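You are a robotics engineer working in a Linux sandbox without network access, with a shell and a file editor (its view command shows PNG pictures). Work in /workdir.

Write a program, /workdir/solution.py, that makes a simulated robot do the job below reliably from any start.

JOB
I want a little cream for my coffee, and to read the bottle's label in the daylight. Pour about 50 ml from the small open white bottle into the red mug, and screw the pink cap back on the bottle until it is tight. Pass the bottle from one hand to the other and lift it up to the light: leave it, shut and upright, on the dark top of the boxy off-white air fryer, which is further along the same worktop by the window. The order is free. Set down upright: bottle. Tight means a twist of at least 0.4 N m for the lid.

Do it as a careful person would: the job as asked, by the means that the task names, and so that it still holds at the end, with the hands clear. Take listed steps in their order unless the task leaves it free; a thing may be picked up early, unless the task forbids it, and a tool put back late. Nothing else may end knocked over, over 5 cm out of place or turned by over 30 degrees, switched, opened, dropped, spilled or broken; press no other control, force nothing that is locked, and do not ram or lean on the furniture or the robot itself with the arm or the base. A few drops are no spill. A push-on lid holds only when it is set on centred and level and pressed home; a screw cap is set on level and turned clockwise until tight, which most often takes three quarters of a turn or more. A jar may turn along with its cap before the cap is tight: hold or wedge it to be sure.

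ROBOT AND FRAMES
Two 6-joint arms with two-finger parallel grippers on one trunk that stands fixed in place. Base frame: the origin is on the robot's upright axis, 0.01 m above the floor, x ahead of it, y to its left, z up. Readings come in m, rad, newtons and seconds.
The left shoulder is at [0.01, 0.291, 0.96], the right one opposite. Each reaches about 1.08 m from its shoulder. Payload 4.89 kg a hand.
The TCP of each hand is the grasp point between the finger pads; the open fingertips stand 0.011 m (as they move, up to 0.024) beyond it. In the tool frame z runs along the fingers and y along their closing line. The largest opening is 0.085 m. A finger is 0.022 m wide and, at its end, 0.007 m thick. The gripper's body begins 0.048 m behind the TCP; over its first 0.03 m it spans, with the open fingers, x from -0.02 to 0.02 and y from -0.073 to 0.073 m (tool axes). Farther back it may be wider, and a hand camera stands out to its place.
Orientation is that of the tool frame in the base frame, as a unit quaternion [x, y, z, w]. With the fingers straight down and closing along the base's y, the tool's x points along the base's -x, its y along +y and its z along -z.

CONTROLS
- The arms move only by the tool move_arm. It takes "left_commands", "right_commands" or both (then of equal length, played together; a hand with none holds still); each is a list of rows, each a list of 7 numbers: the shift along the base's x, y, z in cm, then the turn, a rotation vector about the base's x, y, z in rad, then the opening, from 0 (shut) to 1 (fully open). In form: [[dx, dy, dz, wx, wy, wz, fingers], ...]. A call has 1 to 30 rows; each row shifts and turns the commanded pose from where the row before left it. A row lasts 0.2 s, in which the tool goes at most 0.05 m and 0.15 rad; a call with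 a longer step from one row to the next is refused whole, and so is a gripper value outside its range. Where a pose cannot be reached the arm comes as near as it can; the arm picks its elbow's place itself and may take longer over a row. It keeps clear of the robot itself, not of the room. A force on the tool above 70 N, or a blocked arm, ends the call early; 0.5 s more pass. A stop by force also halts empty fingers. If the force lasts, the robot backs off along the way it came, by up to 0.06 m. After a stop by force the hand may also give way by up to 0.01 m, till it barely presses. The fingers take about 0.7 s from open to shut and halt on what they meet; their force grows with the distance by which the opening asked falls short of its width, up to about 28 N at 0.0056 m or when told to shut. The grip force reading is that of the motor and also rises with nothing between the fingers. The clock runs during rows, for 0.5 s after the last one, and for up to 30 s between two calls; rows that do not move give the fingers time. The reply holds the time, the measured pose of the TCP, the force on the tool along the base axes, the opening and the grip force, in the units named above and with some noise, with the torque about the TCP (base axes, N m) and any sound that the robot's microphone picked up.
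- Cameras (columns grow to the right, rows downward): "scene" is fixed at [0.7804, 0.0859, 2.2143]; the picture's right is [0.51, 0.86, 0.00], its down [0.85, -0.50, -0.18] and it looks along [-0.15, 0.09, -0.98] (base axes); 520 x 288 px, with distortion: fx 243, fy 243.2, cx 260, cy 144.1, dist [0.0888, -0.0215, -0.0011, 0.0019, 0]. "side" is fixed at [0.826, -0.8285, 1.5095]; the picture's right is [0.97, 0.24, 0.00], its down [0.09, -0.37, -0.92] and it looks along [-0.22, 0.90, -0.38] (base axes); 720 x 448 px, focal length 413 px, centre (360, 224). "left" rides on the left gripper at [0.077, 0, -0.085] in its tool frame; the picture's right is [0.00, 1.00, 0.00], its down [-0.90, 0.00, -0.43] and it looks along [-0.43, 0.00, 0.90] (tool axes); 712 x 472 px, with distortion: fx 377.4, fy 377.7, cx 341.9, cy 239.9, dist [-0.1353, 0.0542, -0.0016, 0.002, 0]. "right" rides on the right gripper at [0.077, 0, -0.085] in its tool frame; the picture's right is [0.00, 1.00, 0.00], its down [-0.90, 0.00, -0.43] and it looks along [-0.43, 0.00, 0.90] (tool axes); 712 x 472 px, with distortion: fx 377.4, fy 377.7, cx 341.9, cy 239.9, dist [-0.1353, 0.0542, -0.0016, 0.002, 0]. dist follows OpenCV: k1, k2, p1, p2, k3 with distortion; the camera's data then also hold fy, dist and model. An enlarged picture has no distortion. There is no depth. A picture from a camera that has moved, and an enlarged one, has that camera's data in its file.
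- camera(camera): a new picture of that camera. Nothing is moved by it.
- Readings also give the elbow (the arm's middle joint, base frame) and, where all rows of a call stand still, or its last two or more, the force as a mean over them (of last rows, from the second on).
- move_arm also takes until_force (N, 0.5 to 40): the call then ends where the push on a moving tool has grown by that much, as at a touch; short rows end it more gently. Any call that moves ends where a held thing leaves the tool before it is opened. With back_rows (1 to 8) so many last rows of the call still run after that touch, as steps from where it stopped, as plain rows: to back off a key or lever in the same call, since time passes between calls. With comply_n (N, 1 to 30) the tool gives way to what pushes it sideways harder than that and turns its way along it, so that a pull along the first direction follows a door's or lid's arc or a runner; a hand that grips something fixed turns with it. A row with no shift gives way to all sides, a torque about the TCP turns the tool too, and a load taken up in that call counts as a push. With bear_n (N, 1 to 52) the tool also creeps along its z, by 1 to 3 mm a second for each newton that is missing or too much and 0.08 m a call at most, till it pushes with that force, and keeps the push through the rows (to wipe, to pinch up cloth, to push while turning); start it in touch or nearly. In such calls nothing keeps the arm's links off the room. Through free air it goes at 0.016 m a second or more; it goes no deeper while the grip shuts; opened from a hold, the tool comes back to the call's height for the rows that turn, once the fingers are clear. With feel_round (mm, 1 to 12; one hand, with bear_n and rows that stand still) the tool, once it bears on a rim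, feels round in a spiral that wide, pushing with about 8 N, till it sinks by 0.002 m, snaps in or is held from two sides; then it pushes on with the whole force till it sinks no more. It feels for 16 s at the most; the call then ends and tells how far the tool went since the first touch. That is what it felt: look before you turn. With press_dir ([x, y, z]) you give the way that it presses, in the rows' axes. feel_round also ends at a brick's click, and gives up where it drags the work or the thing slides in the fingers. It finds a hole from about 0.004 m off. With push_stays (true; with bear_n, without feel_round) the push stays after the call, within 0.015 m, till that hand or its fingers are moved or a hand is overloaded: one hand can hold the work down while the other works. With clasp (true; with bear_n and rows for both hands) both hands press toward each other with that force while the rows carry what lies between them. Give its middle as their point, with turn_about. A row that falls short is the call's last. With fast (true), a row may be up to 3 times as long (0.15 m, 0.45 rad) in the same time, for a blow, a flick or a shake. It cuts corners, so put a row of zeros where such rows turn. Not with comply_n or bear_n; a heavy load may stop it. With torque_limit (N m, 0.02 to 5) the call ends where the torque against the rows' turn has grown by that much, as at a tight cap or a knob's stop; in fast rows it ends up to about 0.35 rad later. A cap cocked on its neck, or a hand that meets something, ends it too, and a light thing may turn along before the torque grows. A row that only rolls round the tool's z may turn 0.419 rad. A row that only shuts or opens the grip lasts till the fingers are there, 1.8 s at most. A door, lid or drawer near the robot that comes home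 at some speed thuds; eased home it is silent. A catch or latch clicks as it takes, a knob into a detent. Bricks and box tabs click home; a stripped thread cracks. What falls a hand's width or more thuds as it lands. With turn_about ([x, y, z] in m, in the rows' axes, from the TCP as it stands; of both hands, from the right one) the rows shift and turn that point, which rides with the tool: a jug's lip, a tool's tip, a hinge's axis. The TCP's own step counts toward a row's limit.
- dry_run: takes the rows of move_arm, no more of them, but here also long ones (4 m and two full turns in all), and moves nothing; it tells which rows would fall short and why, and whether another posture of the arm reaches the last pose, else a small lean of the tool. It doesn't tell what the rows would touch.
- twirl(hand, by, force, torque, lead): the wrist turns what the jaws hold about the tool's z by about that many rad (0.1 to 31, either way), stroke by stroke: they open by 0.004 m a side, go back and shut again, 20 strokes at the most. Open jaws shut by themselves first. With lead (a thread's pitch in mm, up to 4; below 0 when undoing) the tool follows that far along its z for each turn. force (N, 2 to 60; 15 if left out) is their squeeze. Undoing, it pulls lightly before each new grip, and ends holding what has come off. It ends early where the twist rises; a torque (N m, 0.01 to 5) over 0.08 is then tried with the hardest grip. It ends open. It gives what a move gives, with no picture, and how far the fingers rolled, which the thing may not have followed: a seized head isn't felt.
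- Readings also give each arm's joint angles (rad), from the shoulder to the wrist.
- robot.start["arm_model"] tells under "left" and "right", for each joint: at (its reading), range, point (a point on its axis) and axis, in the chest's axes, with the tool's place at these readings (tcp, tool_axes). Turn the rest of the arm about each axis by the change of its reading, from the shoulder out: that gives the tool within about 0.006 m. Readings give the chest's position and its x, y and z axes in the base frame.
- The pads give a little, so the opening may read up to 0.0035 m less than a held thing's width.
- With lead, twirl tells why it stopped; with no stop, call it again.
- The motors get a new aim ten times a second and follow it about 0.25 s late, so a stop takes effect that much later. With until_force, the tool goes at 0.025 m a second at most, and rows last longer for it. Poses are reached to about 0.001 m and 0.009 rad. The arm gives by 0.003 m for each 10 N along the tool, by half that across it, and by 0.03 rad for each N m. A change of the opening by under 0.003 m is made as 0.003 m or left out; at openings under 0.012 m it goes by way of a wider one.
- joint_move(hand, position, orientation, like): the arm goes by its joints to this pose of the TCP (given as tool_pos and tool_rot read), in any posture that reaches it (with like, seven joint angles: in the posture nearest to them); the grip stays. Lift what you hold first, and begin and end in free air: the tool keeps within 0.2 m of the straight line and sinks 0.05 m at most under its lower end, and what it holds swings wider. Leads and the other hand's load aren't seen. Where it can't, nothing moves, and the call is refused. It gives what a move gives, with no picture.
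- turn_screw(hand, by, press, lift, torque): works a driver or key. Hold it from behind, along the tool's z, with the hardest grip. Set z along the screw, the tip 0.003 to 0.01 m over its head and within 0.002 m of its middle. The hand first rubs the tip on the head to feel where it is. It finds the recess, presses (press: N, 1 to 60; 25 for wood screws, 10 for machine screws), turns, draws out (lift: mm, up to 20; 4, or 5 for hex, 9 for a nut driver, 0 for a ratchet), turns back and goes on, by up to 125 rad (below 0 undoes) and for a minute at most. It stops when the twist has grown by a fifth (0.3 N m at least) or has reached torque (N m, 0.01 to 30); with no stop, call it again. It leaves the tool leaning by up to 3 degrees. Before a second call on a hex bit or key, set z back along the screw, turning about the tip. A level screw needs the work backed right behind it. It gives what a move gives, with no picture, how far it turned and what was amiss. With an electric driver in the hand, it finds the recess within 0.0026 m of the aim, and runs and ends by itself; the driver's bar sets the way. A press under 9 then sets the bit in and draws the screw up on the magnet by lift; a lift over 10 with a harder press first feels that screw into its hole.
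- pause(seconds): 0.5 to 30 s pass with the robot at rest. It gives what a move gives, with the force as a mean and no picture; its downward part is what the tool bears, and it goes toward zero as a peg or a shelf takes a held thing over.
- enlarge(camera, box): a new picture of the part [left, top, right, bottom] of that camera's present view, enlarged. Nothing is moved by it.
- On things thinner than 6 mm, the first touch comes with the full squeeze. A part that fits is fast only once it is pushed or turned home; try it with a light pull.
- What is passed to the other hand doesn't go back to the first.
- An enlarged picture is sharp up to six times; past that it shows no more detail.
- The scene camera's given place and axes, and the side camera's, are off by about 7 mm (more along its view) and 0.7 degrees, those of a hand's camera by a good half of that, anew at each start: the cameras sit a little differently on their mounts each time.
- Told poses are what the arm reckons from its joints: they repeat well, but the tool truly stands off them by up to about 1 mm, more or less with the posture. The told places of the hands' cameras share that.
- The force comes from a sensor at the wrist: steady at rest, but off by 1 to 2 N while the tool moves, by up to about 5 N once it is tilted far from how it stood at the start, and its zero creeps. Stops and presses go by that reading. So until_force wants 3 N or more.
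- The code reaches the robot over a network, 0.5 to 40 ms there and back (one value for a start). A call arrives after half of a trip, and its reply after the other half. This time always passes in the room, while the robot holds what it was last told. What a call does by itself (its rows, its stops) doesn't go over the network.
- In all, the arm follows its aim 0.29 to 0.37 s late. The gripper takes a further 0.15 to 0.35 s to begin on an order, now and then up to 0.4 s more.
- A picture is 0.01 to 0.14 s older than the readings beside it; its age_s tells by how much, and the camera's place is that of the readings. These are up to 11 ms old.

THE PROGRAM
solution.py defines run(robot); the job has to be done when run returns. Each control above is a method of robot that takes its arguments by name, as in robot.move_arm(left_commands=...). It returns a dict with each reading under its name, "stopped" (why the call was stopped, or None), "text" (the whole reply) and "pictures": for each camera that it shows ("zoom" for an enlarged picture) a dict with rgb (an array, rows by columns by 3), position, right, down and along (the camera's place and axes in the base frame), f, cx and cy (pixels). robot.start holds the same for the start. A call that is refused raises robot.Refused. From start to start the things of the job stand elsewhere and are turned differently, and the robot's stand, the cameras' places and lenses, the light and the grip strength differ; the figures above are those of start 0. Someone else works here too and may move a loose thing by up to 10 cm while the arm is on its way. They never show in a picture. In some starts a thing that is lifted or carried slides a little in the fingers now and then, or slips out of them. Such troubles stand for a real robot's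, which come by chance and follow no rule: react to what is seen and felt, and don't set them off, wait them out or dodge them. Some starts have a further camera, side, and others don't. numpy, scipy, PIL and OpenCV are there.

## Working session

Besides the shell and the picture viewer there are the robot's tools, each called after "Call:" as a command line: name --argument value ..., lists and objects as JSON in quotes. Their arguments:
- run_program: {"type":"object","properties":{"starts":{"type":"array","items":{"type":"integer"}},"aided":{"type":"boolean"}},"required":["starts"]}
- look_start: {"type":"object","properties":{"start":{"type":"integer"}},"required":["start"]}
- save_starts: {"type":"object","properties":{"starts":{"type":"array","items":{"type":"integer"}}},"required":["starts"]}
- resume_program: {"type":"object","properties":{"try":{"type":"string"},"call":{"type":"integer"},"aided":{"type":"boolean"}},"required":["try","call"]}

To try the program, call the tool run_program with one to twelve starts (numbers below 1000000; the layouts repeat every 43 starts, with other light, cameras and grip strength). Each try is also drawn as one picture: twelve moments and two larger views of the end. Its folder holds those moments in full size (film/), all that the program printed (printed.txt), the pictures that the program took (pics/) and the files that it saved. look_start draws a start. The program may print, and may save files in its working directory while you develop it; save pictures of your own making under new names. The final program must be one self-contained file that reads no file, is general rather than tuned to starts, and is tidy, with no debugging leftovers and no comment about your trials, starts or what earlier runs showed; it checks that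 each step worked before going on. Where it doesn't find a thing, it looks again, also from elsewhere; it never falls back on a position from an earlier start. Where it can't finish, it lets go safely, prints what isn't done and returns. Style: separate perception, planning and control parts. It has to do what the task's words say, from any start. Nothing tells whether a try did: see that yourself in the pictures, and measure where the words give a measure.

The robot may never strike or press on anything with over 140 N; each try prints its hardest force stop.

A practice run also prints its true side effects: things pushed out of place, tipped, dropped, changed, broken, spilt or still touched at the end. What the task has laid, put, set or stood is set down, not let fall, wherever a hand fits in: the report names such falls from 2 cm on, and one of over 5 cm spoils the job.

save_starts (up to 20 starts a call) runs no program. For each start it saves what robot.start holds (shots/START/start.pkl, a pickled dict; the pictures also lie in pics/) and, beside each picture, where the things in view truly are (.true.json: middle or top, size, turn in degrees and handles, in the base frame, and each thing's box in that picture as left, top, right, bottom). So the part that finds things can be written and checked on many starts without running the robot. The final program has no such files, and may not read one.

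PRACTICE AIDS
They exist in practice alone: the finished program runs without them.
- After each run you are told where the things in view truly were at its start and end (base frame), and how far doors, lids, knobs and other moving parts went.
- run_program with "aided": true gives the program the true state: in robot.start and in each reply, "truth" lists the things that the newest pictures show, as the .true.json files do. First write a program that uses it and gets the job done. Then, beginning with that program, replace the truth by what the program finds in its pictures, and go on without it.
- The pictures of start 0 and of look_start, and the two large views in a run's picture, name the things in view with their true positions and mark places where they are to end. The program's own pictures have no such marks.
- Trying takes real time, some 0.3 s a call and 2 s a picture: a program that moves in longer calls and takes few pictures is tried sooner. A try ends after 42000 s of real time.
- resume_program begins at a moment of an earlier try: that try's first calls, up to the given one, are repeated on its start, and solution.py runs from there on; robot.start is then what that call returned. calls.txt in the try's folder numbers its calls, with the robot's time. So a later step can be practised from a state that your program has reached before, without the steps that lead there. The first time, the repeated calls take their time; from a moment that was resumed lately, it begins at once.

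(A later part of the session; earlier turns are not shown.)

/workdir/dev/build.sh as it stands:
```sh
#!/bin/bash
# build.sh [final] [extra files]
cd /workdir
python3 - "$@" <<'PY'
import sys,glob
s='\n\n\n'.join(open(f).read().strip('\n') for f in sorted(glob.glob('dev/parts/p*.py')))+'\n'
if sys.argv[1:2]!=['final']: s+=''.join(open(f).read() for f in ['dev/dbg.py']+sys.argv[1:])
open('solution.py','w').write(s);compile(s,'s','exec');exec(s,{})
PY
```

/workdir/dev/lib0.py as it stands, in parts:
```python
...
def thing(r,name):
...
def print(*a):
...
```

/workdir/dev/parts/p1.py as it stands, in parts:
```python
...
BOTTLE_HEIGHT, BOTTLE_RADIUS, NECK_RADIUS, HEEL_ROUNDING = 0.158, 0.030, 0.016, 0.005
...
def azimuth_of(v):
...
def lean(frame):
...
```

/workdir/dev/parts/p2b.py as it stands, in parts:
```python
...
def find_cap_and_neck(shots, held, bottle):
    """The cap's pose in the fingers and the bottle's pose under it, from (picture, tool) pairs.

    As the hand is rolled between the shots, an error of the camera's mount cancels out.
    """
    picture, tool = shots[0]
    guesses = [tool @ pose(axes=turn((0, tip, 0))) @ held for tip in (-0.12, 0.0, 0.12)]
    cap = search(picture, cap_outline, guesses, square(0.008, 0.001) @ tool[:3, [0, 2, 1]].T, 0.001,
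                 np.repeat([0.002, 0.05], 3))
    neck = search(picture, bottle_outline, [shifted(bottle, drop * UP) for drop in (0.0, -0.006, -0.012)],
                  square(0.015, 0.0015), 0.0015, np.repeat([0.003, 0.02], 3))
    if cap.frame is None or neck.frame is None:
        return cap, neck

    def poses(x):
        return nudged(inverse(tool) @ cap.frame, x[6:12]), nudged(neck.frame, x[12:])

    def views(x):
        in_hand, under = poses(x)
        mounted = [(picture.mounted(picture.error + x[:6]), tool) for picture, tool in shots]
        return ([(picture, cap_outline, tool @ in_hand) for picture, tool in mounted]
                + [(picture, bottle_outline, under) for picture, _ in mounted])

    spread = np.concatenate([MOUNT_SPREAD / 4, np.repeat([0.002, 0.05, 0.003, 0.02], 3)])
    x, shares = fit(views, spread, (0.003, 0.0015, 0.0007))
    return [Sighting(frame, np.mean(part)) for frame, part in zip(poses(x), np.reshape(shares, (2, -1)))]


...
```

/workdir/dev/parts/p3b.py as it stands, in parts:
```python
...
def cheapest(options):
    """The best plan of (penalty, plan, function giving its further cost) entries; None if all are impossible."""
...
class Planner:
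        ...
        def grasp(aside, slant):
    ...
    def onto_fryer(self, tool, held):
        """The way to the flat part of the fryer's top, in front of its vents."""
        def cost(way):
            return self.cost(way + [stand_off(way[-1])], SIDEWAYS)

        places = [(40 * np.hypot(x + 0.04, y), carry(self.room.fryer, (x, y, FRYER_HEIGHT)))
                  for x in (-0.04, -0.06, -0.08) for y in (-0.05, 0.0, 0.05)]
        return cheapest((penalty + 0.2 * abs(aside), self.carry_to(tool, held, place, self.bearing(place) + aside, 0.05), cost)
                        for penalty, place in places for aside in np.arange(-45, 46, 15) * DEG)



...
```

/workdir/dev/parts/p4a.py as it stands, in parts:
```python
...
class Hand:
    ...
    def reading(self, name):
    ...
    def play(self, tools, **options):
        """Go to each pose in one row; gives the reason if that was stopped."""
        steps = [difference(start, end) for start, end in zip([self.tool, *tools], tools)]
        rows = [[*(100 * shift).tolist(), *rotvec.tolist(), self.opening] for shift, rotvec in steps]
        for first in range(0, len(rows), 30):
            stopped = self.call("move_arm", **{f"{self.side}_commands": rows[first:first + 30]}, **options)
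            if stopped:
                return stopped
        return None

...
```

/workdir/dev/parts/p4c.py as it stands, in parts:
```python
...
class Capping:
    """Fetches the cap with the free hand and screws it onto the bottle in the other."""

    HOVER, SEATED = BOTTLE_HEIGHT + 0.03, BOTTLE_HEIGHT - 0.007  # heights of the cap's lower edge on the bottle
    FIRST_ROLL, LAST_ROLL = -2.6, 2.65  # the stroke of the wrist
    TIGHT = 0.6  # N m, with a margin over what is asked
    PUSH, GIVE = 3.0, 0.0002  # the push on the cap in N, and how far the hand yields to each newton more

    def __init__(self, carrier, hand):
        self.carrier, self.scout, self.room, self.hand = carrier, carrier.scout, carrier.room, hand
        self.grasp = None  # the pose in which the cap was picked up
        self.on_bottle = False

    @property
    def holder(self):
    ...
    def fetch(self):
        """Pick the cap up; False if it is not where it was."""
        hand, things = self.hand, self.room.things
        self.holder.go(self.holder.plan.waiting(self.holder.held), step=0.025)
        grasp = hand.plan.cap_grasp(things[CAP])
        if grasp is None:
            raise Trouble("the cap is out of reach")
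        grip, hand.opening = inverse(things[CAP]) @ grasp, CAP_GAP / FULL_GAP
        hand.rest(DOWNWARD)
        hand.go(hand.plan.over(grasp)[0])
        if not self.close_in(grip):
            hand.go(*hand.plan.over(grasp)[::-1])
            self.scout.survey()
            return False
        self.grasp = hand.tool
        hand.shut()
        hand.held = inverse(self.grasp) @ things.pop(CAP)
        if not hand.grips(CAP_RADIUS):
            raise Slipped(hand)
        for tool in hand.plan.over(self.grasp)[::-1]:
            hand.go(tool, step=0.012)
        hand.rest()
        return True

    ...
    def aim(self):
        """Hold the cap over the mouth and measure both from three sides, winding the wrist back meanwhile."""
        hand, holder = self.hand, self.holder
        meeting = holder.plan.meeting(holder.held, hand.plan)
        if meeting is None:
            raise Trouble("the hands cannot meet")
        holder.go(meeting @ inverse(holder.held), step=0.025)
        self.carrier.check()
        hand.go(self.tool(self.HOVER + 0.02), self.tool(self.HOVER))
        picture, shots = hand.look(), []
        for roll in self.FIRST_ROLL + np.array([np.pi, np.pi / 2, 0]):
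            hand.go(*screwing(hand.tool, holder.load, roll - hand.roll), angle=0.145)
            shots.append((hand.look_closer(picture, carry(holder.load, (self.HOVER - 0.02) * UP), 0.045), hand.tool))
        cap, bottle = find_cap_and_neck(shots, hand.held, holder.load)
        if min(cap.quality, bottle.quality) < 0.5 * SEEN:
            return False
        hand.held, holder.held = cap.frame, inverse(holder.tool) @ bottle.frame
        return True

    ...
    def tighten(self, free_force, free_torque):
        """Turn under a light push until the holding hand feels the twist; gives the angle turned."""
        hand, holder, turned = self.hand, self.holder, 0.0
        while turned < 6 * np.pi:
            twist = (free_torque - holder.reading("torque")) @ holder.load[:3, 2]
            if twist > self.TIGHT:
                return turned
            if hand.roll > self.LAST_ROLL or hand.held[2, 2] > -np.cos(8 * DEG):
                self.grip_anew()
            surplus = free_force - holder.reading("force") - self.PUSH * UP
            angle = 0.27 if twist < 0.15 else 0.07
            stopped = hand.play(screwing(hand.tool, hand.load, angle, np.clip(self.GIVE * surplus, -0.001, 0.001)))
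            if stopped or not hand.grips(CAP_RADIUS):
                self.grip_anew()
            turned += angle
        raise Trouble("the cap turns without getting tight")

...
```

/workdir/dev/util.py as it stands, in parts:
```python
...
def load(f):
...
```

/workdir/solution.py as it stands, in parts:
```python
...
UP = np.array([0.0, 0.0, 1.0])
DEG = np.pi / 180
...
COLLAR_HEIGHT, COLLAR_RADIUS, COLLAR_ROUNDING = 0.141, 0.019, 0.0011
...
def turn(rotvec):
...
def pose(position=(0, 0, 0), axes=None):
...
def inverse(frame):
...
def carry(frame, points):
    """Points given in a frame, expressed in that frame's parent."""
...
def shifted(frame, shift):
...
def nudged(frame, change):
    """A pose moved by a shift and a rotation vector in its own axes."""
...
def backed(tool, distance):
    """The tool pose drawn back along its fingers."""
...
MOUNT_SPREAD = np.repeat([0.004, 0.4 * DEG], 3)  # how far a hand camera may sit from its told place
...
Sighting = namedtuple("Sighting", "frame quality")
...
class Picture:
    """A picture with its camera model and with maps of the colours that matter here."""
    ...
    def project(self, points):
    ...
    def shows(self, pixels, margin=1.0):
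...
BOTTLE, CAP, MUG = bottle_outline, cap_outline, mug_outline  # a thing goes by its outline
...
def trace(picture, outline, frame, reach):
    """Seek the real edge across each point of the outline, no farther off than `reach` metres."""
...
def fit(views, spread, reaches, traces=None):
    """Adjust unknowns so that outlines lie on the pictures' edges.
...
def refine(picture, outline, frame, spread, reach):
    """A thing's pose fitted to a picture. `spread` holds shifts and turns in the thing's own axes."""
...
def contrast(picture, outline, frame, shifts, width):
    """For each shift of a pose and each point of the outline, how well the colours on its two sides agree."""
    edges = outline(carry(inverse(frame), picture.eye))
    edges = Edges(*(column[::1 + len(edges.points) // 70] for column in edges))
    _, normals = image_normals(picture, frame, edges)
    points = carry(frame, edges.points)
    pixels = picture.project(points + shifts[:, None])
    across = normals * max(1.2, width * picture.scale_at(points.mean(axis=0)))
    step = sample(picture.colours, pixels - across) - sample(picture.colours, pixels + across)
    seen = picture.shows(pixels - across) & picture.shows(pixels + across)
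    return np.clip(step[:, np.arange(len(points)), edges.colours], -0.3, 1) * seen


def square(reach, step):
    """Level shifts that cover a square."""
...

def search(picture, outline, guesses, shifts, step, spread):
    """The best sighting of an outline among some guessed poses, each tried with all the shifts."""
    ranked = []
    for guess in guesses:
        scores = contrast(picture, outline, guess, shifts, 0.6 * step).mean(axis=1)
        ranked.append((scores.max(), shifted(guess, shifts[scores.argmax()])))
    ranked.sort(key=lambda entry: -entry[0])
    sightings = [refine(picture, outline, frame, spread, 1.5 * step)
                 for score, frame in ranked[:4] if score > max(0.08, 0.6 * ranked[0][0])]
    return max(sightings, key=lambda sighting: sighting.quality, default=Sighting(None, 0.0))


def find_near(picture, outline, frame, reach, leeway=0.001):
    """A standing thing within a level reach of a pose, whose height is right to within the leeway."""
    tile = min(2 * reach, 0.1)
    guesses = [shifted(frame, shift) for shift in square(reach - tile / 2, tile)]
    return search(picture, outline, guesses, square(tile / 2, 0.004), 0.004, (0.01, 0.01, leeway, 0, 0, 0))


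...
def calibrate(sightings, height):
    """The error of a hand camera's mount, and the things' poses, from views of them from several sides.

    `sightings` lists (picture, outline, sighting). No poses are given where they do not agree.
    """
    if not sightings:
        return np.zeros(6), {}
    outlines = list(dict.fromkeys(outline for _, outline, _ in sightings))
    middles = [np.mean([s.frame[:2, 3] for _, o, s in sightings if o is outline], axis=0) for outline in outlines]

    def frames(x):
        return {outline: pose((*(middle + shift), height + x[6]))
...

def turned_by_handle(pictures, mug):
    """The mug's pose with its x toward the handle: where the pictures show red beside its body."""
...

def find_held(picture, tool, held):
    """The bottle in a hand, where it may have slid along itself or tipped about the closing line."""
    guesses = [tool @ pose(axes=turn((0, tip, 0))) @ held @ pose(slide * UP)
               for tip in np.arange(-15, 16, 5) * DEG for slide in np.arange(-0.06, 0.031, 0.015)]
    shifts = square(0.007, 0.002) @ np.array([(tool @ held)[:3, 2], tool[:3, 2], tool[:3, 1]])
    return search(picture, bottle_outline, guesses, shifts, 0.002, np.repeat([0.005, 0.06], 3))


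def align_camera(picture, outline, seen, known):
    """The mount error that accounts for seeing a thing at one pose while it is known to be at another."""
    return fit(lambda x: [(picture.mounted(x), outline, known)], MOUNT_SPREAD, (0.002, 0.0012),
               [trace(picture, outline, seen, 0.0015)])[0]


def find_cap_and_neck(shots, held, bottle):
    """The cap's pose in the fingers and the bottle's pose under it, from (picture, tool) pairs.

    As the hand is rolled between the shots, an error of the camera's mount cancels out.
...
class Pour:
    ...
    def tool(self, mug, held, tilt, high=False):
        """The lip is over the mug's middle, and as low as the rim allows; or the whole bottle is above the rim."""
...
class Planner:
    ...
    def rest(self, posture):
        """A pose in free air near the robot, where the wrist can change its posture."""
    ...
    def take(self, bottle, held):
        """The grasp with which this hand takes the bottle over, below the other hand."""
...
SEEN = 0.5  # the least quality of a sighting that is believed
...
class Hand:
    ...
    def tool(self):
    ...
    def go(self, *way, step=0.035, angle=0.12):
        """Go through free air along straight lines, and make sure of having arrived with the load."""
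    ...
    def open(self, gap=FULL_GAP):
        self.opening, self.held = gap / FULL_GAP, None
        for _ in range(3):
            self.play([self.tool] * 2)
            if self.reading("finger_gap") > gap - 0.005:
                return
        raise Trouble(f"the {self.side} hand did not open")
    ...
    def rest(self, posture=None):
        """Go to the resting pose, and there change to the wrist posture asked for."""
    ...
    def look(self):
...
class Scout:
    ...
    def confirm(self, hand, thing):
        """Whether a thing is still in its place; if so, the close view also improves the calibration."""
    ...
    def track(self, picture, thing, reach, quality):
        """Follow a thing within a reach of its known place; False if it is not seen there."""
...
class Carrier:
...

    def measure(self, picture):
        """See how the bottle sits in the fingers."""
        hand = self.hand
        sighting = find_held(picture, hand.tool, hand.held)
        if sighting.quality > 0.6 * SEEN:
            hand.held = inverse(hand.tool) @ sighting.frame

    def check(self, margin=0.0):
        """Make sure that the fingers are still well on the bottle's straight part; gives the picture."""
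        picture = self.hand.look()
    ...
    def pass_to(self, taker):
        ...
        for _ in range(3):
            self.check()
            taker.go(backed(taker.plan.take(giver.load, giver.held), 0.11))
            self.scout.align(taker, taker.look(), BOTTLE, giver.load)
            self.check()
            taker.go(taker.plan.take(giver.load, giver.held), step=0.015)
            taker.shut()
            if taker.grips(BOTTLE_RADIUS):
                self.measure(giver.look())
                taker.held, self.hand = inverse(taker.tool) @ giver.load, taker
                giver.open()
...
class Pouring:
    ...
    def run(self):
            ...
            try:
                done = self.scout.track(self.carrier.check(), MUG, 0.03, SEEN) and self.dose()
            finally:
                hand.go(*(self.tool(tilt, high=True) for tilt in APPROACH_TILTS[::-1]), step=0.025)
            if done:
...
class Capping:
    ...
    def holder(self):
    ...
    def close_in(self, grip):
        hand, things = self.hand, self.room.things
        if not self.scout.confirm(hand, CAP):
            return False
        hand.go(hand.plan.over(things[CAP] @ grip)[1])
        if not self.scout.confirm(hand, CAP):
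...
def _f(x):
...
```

```bash
cd /workdir && cat > dev/ed.py <<'EOF'
def sub(f,a,b):
    f=f if '/' in f else f'/workdir/dev/parts/{f}.py'
    s=open(f).read(); assert s.count(a)==1,(f,s.count(a),a); open(f,'w').write(s.replace(a,b))
def span(f,a,b,new):
    """replace from start of a up to start of b (None = end)"""
    f=f if '/' in f else f'/workdir/dev/parts/{f}.py'
    s=open(f).read(); assert s.count(a)==1,(f,s.count(a),a); i=s.index(a); j=len(s) if b is None else s.index(b,i+1); open(f,'w').write(s[:i]+new+s[j:])
EOF
cd dev && python3 - <<'EOF'
from ed import *
span('p2b','    outlines = list(dict.fromkeys(outline for','def turned_by_handle','''    pictures, outlines = (list(dict.fromkeys(entry[k] for entry in sightings)) for k in (0, 1))
    middles = [np.mean([s.frame[:2, 3] for _, o, s in sightings if o is outline], axis=0) for outline in outlines]
    shared = 7 + 2 * len(outlines)  # the unknowns after these are the arm's own small error at each picture

    def frames(x):
        return {outline: pose((*(middle + shift), height + x[6]))
                for outline, middle, shift in zip(outlines, middles, x[7:shared].reshape(-1, 2))}

    def views(x):
        mounted, poses = {picture: picture.mounted(x[:6]) for picture in pictures}, frames(x)
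        offsets = dict(zip(pictures, x[shared:].reshape(-1, 3)))
        return [(mounted[picture], outline, shifted(poses[outline], offsets[picture]))
                for picture, outline, _ in sightings]

    spread = np.concatenate([MOUNT_SPREAD, np.full(shared - 6, 0.02), np.full(3 * len(pictures), 0.0005)])
    traces = [trace(picture, outline, sighting.frame, 0.0015) for picture, outline, sighting in sightings]
    x, shares = fit(views, spread, (), traces)
    agreed = np.abs(x[shared:]).max() < 0.003 and all(
        share > 0.6 * sighting.quality for share, (_, _, sighting) in zip(shares, sightings))
    return x[:6], frames(x) if agreed else {}


''')
span('p2b','def find_held','def align_camera','''def find_held(picture, tool, held):
    """The bottle's pose in a hand, where it may have slid along itself or tipped about the closing line."""
    def fitted(guess):
        x, shares = fit(lambda x: [(picture, BOTTLE, nudged(tool, x) @ guess)],
                        (0.004, 0.0015, 0.003, 0.01, 0.06, 0.015), (0.003, 0.0015, 0.00075))
        return Sighting(nudged(pose(), x) @ guess, shares[0])

    guesses = [tool @ pose(axes=turn((0, tip, 0))) @ held @ pose(slide * UP)
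               for tip in np.arange(-15, 16, 3) * DEG for slide in np.arange(-0.06, 0.016, 0.015)]
    shifts = square(0.008, 0.002) @ np.array([(tool @ held)[:3, 2], 0.4 * tool[:3, 2], tool[:3, 1]])
    unchanged = fitted(held)
    slipped = [fitted(inverse(tool) @ frame) for frame in candidates(picture, BOTTLE, guesses, shifts, 0.002)]
    best = best_of(slipped)
    return best if best.quality > unchanged.quality + 0.1 else unchanged


''')
span('p2b','def search(','def find_near','''def candidates(picture, outline, guesses, shifts, step):
    """The few most promising of some guessed poses, each tried with all the shifts."""
    ranked = []
    for guess in guesses:
        scores = contrast(picture, outline, guess, shifts, 0.6 * step)
        ranked.append((scores.max(), shifted(guess, shifts[scores.argmax()])))
    ranked.sort(key=lambda entry: -entry[0])
    return [frame for score, frame in ranked[:4] if score > max(0.08, 0.6 * ranked[0][0])]


def best_of(sightings):
    return max(sightings, key=lambda sighting: sighting.quality, default=Sighting(None, 0.0))


def search(picture, outline, guesses, shifts, step, spread):
    return best_of(refine(picture, outline, frame, spread, 1.5 * step)
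                   for frame in candidates(picture, outline, guesses, shifts, step))


''')
sub('p2a','''    """For each shift of a pose and each point of the outline, how well the colours on its two sides agree."""
    edges = outline(carry(inverse(frame), picture.eye))
''','''    """For each shift of a pose, how well the colours on the outline's two sides agree with the thing."""
    edges = outline(carry(inverse(frame), picture.eye))
    if not len(edges.points):
        return np.zeros(len(shifts))
''')
sub('p2a',"return np.clip(step[:, np.arange(len(points)), edges.colours], -0.3, 1) * seen","return np.mean(np.clip(step[:, np.arange(len(points)), edges.colours], -0.3, 1) * seen, axis=1)")
span('p4b','    def measure(self, picture):','    def check(self','''    def measure(self, picture):
        """See how the bottle sits in the fingers; only a picture that shows its collar tells that."""
        hand = self.hand
        sighting = find_held(picture, hand.tool, hand.held)
        collar = carry(hand.tool @ sighting.frame, COLLAR_HEIGHT * UP)
        if sighting.quality > 0.8 * SEEN and picture.shows(picture.project(collar)):
            hand.held = sighting.frame

''')
span('p4b','        for _ in range(3):\n            self.check()','            taker.go(taker.plan.take','''        for _ in range(3):
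            taker.go(backed(taker.plan.take(giver.load, giver.held), 0.11))
            self.check()
''')
sub('p4b','''                self.check()
                giver.rest()''','''                self.measure(giver.look())
                giver.rest()''')
sub('p4c','''        if not self.scout.confirm(hand, CAP):
            return False
        hand.go(things[CAP] @ grip''','''        if not self.scout.track(hand.look(), CAP, 0.012, SEEN):
            return False
        hand.go(things[CAP] @ grip''')
sub('p4c','''        self.carrier.check()
        hand.go(self.tool(self.HOVER + 0.02), self.tool(self.HOVER))
''','''        hand.go(self.tool(self.HOVER + 0.03))
        self.carrier.measure(hand.look())
        holder.go(meeting @ inverse(holder.held), step=0.01)
        hand.go(self.tool(self.HOVER))
''')
EOF
cd .. && dev/build.sh && cat > dev/t_held.py <<'EOF'
from util import *
sys.path.insert(0,'.');from solution import *
import solution;solution.LOG=lambda *a:0
R='runs/015_start433/';good=load(R+'x132_left.png')['helds']['left']
d=load(R+'x150_right.png');r=d['reply'];tool=pose(r['left_tool_pos'],Rotation.from_quat(r['left_tool_rot']).as_matrix());p=Picture(d['cam']).mounted(d['error'])
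for tip,sl in (0,0),(4,.004),(-8,.01),(12,.02):
    s=find_held(p,tool,pose(axes=turn((0,tip*DEG,0)))@good@pose(sl*UP));print(s.quality,solution._f(tool@s.frame))
EOF
python3 dev/t_held.py
```

```text
0.6030534351145038 [540.8, 0.1, 1079.8] z[-0.007, 0.007, 1.0]
0.6615384615384615 [543.7, -2.3, 1080.0] z[-0.026, 0.023, 0.999]
0.6615384615384615 [543.6, -2.2, 1080.1] z[-0.026, 0.023, 0.999]
0.6434108527131783 [543.6, -2.3, 1080.5] z[-0.027, 0.023, 0.999]
```

Call:
run_program --starts '[431,433]' --aided true

```text
start 431: the program ran to its end; ended at 245 s after 210 calls; force stops 0; side effects: none; picture: runs/016_start431/film.png
truly, at the start (base frame, m): cream bottle middle [0.876, -0.047, 0.989], turned -167.0 degrees; red mug middle [0.771, -0.229, 0.956], turned 89.0 degrees; air fryer middle [0.871, 0.449, 1.06], turned -84.0 degrees
truly, at the end (base frame, m): cream bottle middle [0.825, 0.444, 1.289], turned -48.0 degrees; red mug middle [0.771, -0.229, 0.956], turned 89.0 degrees; air fryer middle [0.871, 0.449, 1.06], turned -84.0 degrees; air fryer timer dial middle [0.73, 0.376, 1.146], turned to 0.0 degrees (shut 0.0, open 270.0); air fryer temperature dial middle [0.719, 0.492, 1.146], turned to 0.0 degrees (shut 0.0, open 270.0); sugar bowl middle [0.745, 0.154, 0.935], turned 6.0 degrees; lid middle [0.825, 0.444, 1.363], turned -44.0 degrees; air fryer basket middle [0.785, 0.44, 0.996], slid to 0.0 (shut 0.0, open 0.195)
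truly, parts that move: air fryer timer dial turns from 0 (shut) to 270 (open) degrees: 0 at the start, 0 to 0 on the way, 0 at the end; air fryer temperature dial turns from 0 (shut) to 270 (open) degrees: 0 at the start, 0 to 0 on the way, 0 at the end; can crusher ram slides from 0 (shut) to 100 (open) mm: 0 at the start, 0 to 0 on the way, 0 at the end; can crusher lever turns from 0 (shut) to 125 (open) degrees: 0 at the start, 0 to 0 on the way, 0 at the end; air fryer basket slides from 0 (shut) to 195 (open) mm: 0 at the start, 0 to 0 on the way, 0 at the end; small yellow food box lid turns from 0 (shut) to 115 (open) degrees: -0 at the start, -0 to -0 on the way, -0 at the end; food box cupboard right door turns from 0 (shut) to 95 (open) degrees: 0 at the start, 0 to 0 on the way, 0 at the end; sandwich press plate turns from 0 (shut) to 100 (open) degrees: -0 at the start, -0 to -0 on the way, -0 at the end
Done: about 53 ml are in the mug, and the shut bottle stands on the air fryer.

start 433: the program ran to its end; ended at 249 s after 204 calls; force stops 0; side effects: none; picture: runs/016_start433/film.png
truly, at the start (base frame, m): cream bottle middle [0.848, -0.143, 0.978], turned 126.0 degrees; red mug middle [0.792, -0.285, 0.945], turned 30.0 degrees; air fryer middle [0.857, 0.291, 1.049], turned -84.0 degrees; air fryer timer dial middle [0.717, 0.217, 1.135], turned to 0.0 degrees (shut 0.0, open 270.0)
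truly, at the end (base frame, m): cream bottle middle [0.803, 0.281, 1.278], turned -107.0 degrees; red mug middle [0.792, -0.285, 0.945], turned 30.0 degrees; air fryer middle [0.857, 0.291, 1.049], turned -84.0 degrees; air fryer timer dial middle [0.717, 0.217, 1.135], turned to 0.0 degrees (shut 0.0, open 270.0); air fryer temperature dial middle [0.704, 0.332, 1.135], turned to 0.0 degrees (shut 0.0, open 270.0); lid middle [0.803, 0.281, 1.352], turned -55.0 degrees; air fryer basket middle [0.771, 0.281, 0.985], slid to 0.0 (shut 0.0, open 0.195)
truly, parts that move: air fryer timer dial turns from 0 (shut) to 270 (open) degrees: 0 at the start, 0 to 0 on the way, 0 at the end; air fryer temperature dial turns from 0 (shut) to 270 (open) degrees: 0 at the start, 0 to 0 on the way, 0 at the end; can crusher ram slides from 0 (shut) to 100 (open) mm: 0 at the start, 0 to 0 on the way, 0 at the end; air fryer basket slides from 0 (shut) to 195 (open) mm: 0 at the start, 0 to 0 on the way, 0 at the end; can crusher lever turns from 0 (shut) to 125 (open) degrees: 0 at the start, 0 to 0 on the way, 0 at the end; sandwich press switch turns from -7 (shut) to 7 (open) degrees: -7 at the start, -7 to -7 on the way, -7 at the end; food box cupboard right door turns from 0 (shut) to 95 (open) degrees: 0 at the start, 0 to 0 on the way, 0 at the end; sandwich press plate turns from 0 (shut) to 100 (open) degrees: -0 at the start, -0 to -0 on the way, -0 at the end
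Done: about 49 ml are in the mug, and the shut bottle stands on the air fryer.
```

```bash
cd /workdir && git init -q dev 2>/dev/null; cd dev && git add -A >/dev/null 2>&1 && git commit -qm "first full" 2>/dev/null; cd ..; cut -c1-170 runs/016_start431/log.txt | sed -n '/>> aim/,$p' | sed 's/ move_arm//; s/   F //' | head -80
```

```text
[147|172.9] >> aim
[150|178.3]    T cream bottle [0.541, 0.0, 1.17] 1
[150|178.3]    T lid [0.54, 0.0, 1.315] 1
[150|178.3] find_held -> q=0.75 [-40.7, -0.4, 11.2] z[0.967, 0.001, -0.257]
[153|180.0]    T cream bottle [0.54, -0.001, 1.17] 0
[153|180.0]    T lid [0.54, -0.001, 1.286] 0
[155|180.9]    T cream bottle [0.541, -0.001, 1.17] 0
[157|183.9]    T lid [0.542, -0.001, 1.286] 0
[159|186.9]    T lid [0.542, 0.001, 1.286] 0
[159|186.9] find_cap_and_neck -> (q=0.85 [-0.4, -0.1, 25.8] z[0.02, 0.015, -1.0], q=0.81 [540.9, -0.2, 1091.8] z[0.0, -0.001, 1.0])
[159|186.9] aim -> True
[159|186.9] >> screw_on
[161|189.5]    T lid [0.541, 0.0, 1.26] 1
[161|189.5] right pause [540.2, 0.4, 1278.4] R [-0.2, -0.3, 0.5] -0.01 0.0367 L [1.8, 0.9, 1.7] -0.21 0.0583 roll -2.6
[162|190.3] right [540.0, 0.5, 1277.0] R [0.1, 0.1, 0.6] 0.0 0.0367 L [1.8, 0.7, 1.4] -0.2 0.0583 roll -2.6
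[163|191.1] right [540.4, 0.2, 1276.0] R [-0.3, -0.1, 0.3] 0.0 0.0367 L [1.6, 1.0, 1.5] -0.18 0.0583 roll -2.59
[164|191.9] right [540.5, 0.1, 1273.3] R [-0.4, -0.2, 0.2] 0.01 0.0367 L [1.9, 0.8, 1.5] -0.21 0.0583 roll -2.6
[165|192.7] right [540.5, 0.1, 1272.6] R [-0.3, 0.0, 0.4] 0.02 0.0367 L [2.0, 0.9, 1.4] -0.23 0.0583 roll -2.6
[166|193.4] right [540.3, 0.1, 1271.5] R [0.0, -0.3, 0.3] 0.0 0.0367 L [1.9, 0.8, 1.2] -0.21 0.0583 roll -2.59
[167|194.2] right [540.4, 0.1, 1269.1] R [0.3, -0.2, 0.3] 0.0 0.0367 L [1.9, 0.6, 1.4] -0.2 0.0583 roll -2.6
[168|195.0] right [540.4, 0.2, 1268.3] R [0.2, 0.0, 0.3] 0.0 0.0367 L [1.9, 0.9, 1.2] -0.21 0.0583 roll -2.59
[169|195.8] right [540.5, 0.2, 1267.0] R [0.2, -0.2, 0.5] 0.01 0.0367 L [1.9, 1.1, 1.2] -0.23 0.0583 roll -2.59
[170|196.6] right [540.3, 0.3, 1265.5] R [-1.8, 1.7, -0.6] 0.0 0.0367 L [3.9, -0.6, 0.6] -0.25 0.0583 roll -2.6
[171|197.4] right [540.6, -0.1, 1265.1] R [-1.9, 1.8, 2.7] 0.01 0.0367 L [3.4, -1.2, 1.7] -0.18 0.0583 roll -2.6
[172|198.2] right [540.5, 0.4, 1263.8] R [-2.0, 1.6, 6.5] 0.0 0.0367 L [3.9, -1.4, -0.5] -0.18 0.0583 roll -2.6
[172|198.2] >> tighten
[173|199.2] right [540.0, 1.1, 1263.8] R [-1.6, 0.6, 7.7] 0.03 0.0367 L [2.8, -0.1, -2.0] -0.15 0.0583 roll -2.33
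[174|200.2] right [540.6, 1.1, 1264.0] R [-1.1, 0.9, 7.1] 0.03 0.0367 L [2.3, -0.1, -0.8] -0.14 0.0583 roll -2.06
[175|201.2] right [541.0, 1.5, 1263.7] R [-1.6, 0.2, 7.1] 0.03 0.0367 L [3.1, 0.6, -1.1] -0.21 0.0583 roll -1.78
[176|202.1] right [540.9, 1.2, 1263.6] R [-0.7, 0.1, 6.9] 0.04 0.0367 L [2.1, 0.5, -1.0] -0.15 0.0583 roll -1.52
[177|203.1] right [541.1, 1.4, 1263.6] R [0.4, 0.4, 5.9] 0.03 0.0367 L [1.0, 0.8, -0.6] -0.2 0.0583 roll -1.25
[178|204.1] right [540.8, 0.9, 1263.3] R [0.8, -0.1, 7.0] 0.04 0.0367 L [1.0, 1.6, -1.4] -0.29 0.0583 roll -0.98
[179|205.1] right [541.4, 0.8, 1263.2] R [0.7, -0.6, 6.8] 0.04 0.0367 L [1.0, 1.5, -0.7] -0.25 0.0583 roll -0.72
[180|206.1] right [541.5, 0.3, 1262.7] R [-0.1, -1.4, 7.8] 0.04 0.0367 L [1.8, 2.4, -2.3] -0.3 0.0583 roll -0.45
[181|207.1] right [541.8, -0.5, 1262.5] R [-0.5, -0.6, 7.5] 0.04 0.0367 L [2.1, 1.4, -1.4] -0.24 0.0583 roll -0.18
[182|208.2] right [541.8, -0.7, 1262.5] R [-1.2, -0.4, 6.6] 0.04 0.0367 L [2.8, 1.6, -1.0] -0.23 0.0583 roll 0.09
[183|209.3] right [541.1, -1.1, 1262.4] R [0.1, -0.5, 7.0] 0.03 0.0367 L [1.8, 1.2, -1.4] -0.23 0.0583 roll 0.35
[184|210.2] right [541.0, -1.4, 1262.5] R [-0.9, -1.9, 5.9] 0.03 0.0367 L [2.0, 2.5, -0.1] -0.17 0.0583 roll 0.62
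[185|211.2] right [540.5, -1.5, 1262.1] R [-1.2, -2.0, 7.0] 0.04 0.0367 L [2.7, 2.7, -1.1] -0.21 0.0583 roll 0.89
[186|212.2] right [540.8, -1.5, 1261.6] R [-1.7, -1.0, 8.8] 0.02 0.0367 L [3.4, 2.2, -2.9] -0.24 0.0583 roll 1.17
[187|213.2] right [539.9, -2.1, 1261.8] R [-1.7, -1.1, 6.6] 0.04 0.0367 L [3.2, 1.7, -0.7] -0.19 0.0583 roll 1.44
[188|214.2] right [539.6, -2.5, 1261.3] R [-1.5, -0.3, 7.5] 0.2 0.0367 L [3.1, 1.1, -2.1] -0.35 0.0583 roll 1.7
[189|215.2] right [539.1, -1.9, 1261.4] R [-1.6, -0.2, 5.8] 0.61 0.0367 L [2.9, 1.1, -1.4] -0.78 0.0583 roll 1.96
[190|216.0] right [539.0, -2.1, 1261.4] R [-1.4, 0.0, 6.5] 0.74 0.0367 L [2.7, 0.6, -1.4] -0.88 0.0583 roll 2.03
[190|216.0] tighten -> 4.6600
[190|216.0] screw_on -> True
[190|216.0] >> let_go
[191|218.4] right [539.1, -2.1, 1262.6] R [-0.2, 0.0, 0.6] 0.0 0.0559 L [1.7, 0.7, 1.4] -0.19 0.0583 roll 2.01
[193|220.0]    T cream bottle [0.54, -0.001, 1.17] 0
[193|220.0]    T lid [0.54, -0.001, 1.244] 0
[194|223.2] >> stand_on_fryer
[195|223.2] find_held -> q=0.39 [-37.6, -0.2, 12.0] z[0.964, 0.009, -0.266]
[195|223.2] >> bring
[197|229.8]    T cream bottle [0.827, 0.445, 1.339] 0
[197|229.8]    T lid [0.827, 0.445, 1.413] 0
[197|229.8] find_held -> q=0.33 [-36.3, 0.3, 11.5] z[0.966, 0.003, -0.259]
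[197|229.8] bring -> [0.8257, 0.4454, 1.2116]
[197|229.8] >> set_down
[199|232.4]    T cream bottle [0.825, 0.445, 1.295] 0
[199|232.4]    T lid [0.825, 0.444, 1.37] 0
[199|232.4] left pause [824.5, 444.6, 1259.6] R [-0.1, -0.1, 0.5] 0.0 0.0559 L [0.9, 0.7, -0.1] -0.04 0.0583 roll 0.06
[200|233.2] left [824.7, 444.7, 1258.2] R [0.0, -0.4, 0.5] 0.0 0.0559 L [1.3, 1.1, -0.6] -0.08 0.0583 roll 0.06
[201|234.0] left [824.6, 444.6, 1257.1] R [-0.2, -0.5, 0.1] 0.0 0.0559 L [1.0, 0.7, -0.2] -0.05 0.0583 roll 0.06
[202|234.8] left [824.8, 444.7, 1254.8] R [0.2, -0.2, 0.3] 0.0 0.0559 L [1.5, 0.3, 0.6] 0.02 0.0583 roll 0.06
[203|235.6] left [824.9, 444.9, 1253.2] R [-0.2, -0.2, 0.4] 0.0 0.0559 L [0.9, 0.3, 0.2] 0.01 0.0583 roll 0.06
[204|236.4] left [824.8, 444.9, 1253.2] R [0.0, -0.2, 0.7] 0.0 0.0559 L [0.9, -0.1, 1.5] 0.04 0.0583 roll 0.06
[205|237.2] left [824.2, 443.7, 1253.2] R [0.0, -0.1, 0.3] 0.0 0.0559 L [1.2, 0.8, 7.5] -0.02 0.0583 roll 0.06
[206|239.2] left [824.2, 443.7, 1253.2] R [0.2, -0.3, 0.4] 0.0 0.0559 L [1.2, 0.3, 1.7] 0.01 0.0853 roll 0.06
[209|242.5]    T cream bottle [0.825, 0.444, 1.289] 0
[209|242.5]    T lid [0.825, 0.444, 1.363] 0
[209|242.5] find_near bottle -> q=0.78 [821.6, 440.1, 1207.7] z[0.0, 0.0, 1.0]
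```

View /workdir/runs/016_start431/film.png

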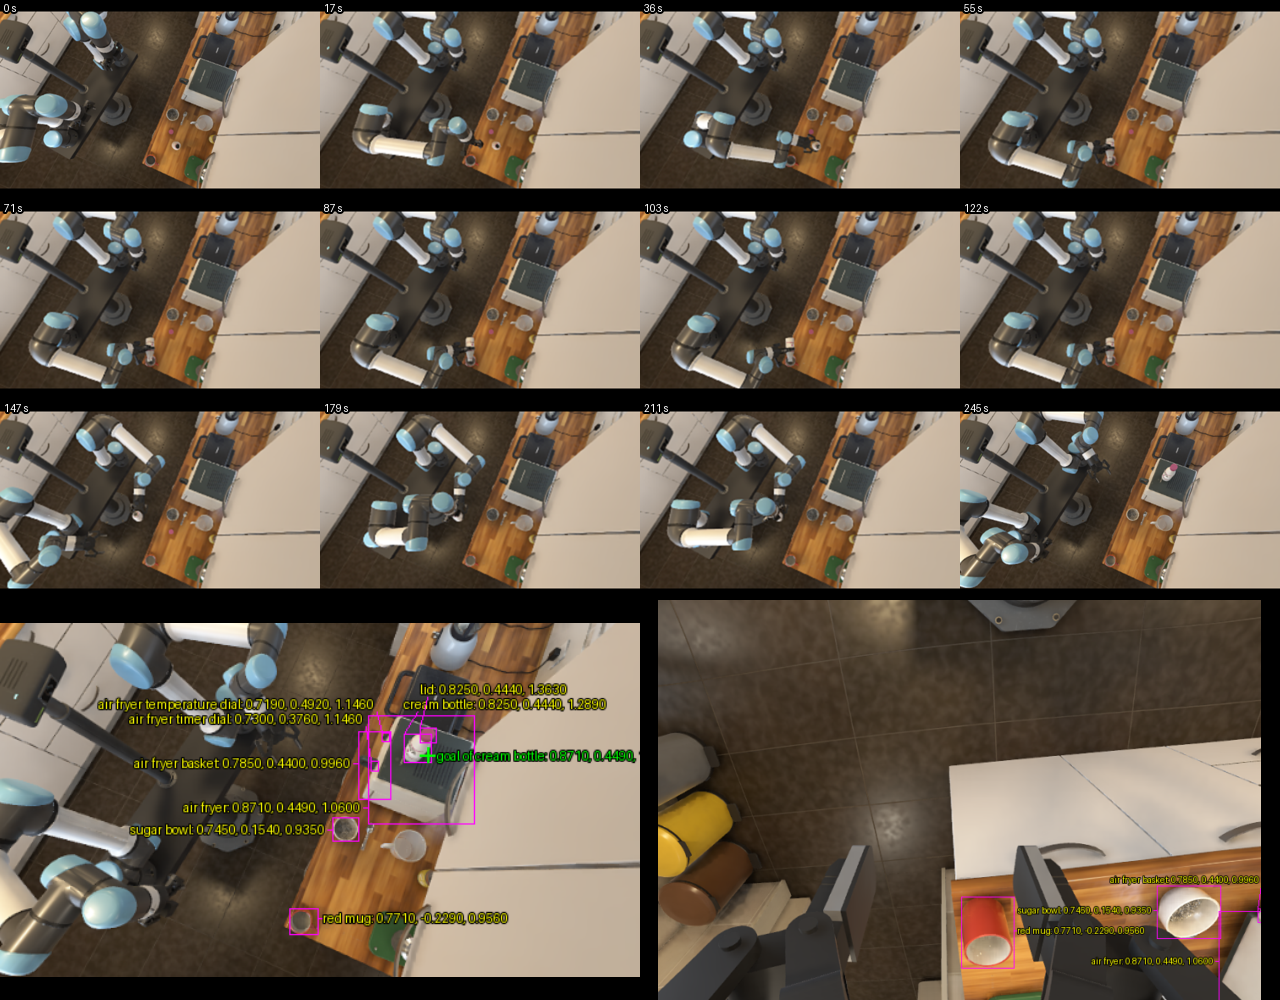

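```bash
cd /workdir && R=runs/016_start431; python3 dev/mont.py /tmp/m.png 3 530 $R/x003_left.png $R/x209_left.png $R/x193_right.png
```

```text
(no output)
```

View /tmp/m.png

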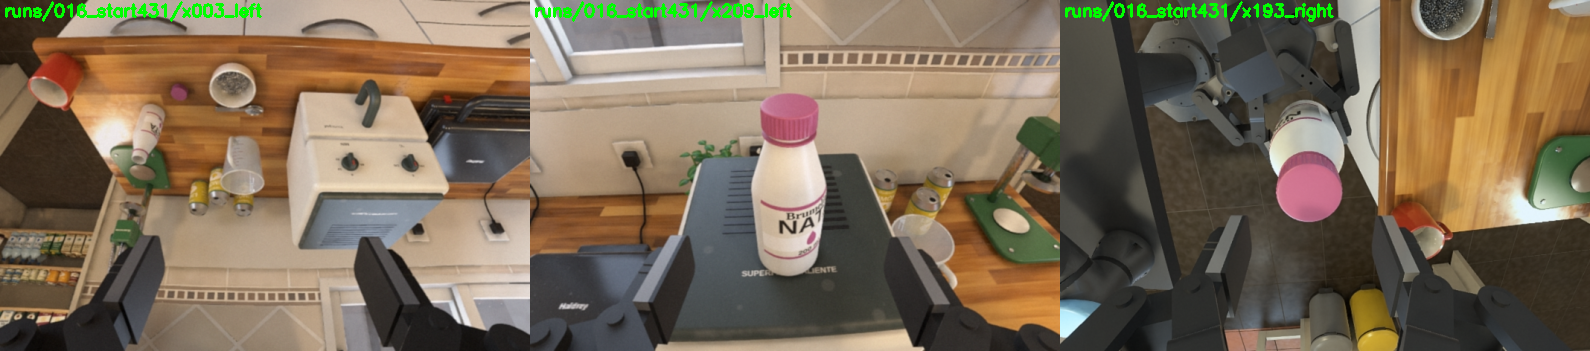

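```bash
cd /workdir/dev && python3 - <<'EOF'
from ed import *
sub('p3b','''"""The way to the flat part of the fryer's top, in front of its vents."""''','''"""The way to the fryer's top, as near to its middle as the arm manages with ease."""''')
sub('p3b',"(40 * np.hypot(x + 0.04, y),","(40 * np.hypot(x, y),")
sub('p3b',"(-0.04, -0.06, -0.08)","(-0.005, -0.035, -0.07)")
sub('p3b',"for y in (-0.05, 0.0, 0.05)]\n        return cheapest((penalty","for y in (-0.04, 0.0, 0.04)]\n        return cheapest((penalty")
span('p2b','    guesses = [tool @ pose(axes=turn((0, tip, 0))) @ held for tip in (-0.12','    neck = search(','''    shifts = square(0.008, 0.001) @ tool[:3, [0, 2, 1]].T
    cap = search(picture, CAP, [tool @ held], shifts, 0.001, np.repeat([0.002, 0.0], 3))
    tipped = search(picture, CAP, [tool @ pose(axes=turn((0, tip, 0))) @ held for tip in (-0.15, -0.05, 0.05, 0.15)],
                    shifts, 0.001, (0.002, 0.002, 0.002, 0.0, 0.1, 0.0))
    if tipped.quality > cap.quality and lean(inverse(tool @ held) @ tipped.frame) > 2 * DEG:
        cap = tipped
''')
sub('p2b',"np.repeat([0.002, 0.05, 0.003, 0.02], 3)","np.repeat([0.002, 0.0, 0.003, 0.02], 3)")
sub('p2b','''    As the hand is rolled between the shots, an error of the camera's mount cancels out.
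''','''    The cap's y lies along the closing line, about which it may have tipped. As the hand is rolled
    between the shots, an error of the camera's mount cancels out.
''')
sub('p4c',"hand.held = inverse(self.grasp) @ things.pop(CAP)","hand.held = inverse(self.grasp) @ pose(things.pop(CAP)[:3, 3], turn(azimuth_of(-self.grasp[:3, 0]) * UP))")
sub('p4c','''        hand, holder = self.hand, self.holder
        hand.go(self.tool(BOTTLE_HEIGHT + 0.003), step=0.008)
        free = holder.reading("force"), holder.reading("torque")''','''        hand = self.hand
        hand.go(self.tool(BOTTLE_HEIGHT + 0.003), step=0.008)
        free = hand.reading("force"), hand.reading("torque")''')
sub('p4c','until the holding hand feels the twist;','until the twist tells that the cap is tight;')
sub('p4c','hand, holder, turned = self.hand, self.holder, 0.0','hand, turned = self.hand, 0.0')
sub('p4c','(free_torque - holder.reading("torque")) @ holder.load[:3, 2]','(hand.reading("torque") - free_torque) @ hand.load[:3, 2]')
sub('p4c','free_force - holder.reading("force") - self.PUSH','hand.reading("force") - free_force - self.PUSH')
sub('p4c','PUSH, GIVE = 3.0,','PUSH, GIVE = 6.0,')
EOF
cat > summ.py <<'EOF'
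import sys,glob,re
for run in sorted(sum((glob.glob('/workdir/runs/'+a+'*') for a in sys.argv[1:]),[]),key=lambda r:(r.split('_')[0],int(r.split('start')[1]))):
    try: L=open(run+'/log.txt').read().splitlines()
    except: continue
    n=int(run.split('start')[1]);T='\n'.join(L)
    obs=[l.split() for l in L if ' OBS ' in l]
    k=next((i for i,o in enumerate(obs) if o[4]=='None' or float(o[4])>3),len(obs))
    print(f"== {run.split('/')[-1]} L{n%43}",' '.join(f"{o[2]}:{o[4].split('.')[0].replace('None','-')}{'' if o[3]=='True' else '!'}" for o in obs[k:]),'| mugq',min([o[6] for o in obs],default=''),'grip',*(obs[0][8],obs[-1][8]) if obs else '')
    ev=[re.sub(r'\|[\d.]+\]',']',l)[:110] for l in L if re.search(r'!!|STOP|TEXT|-> False|>> (put_back|grip_anew|seek_mug|start_over|lose)',l)]
    q=lambda nm:min(re.findall(nm+r' -> q=([\d.]+)',T),default='')
    tw=[re.search(r'\] (-?[\d.]+) 0\.0',L[i-1]).group(1)+'@'+l.split()[-1][:4] for i,l in enumerate(L) if 'tighten ->' in l and re.search(r'\] (-?[\d.]+) 0\.0',L[i-1])]
    print('   q fryer',q('find_fryer'),'bottle',q('find_near bottle'),'cap',q('find_near cap'),'mug',q('find_near mug'),'held',*[x[1:] for x in re.findall(r'find_held -> q=([\d.]+)',T)],'c&n',*re.findall(r'neck -> \(q=([\d.]+).*q=([\d.]+)',T),'twist',*tw)
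    if ev: print('   ',' ; '.join(ev[:14]))
EOF
cd .. && dev/build.sh
```

```text
(no output)
```

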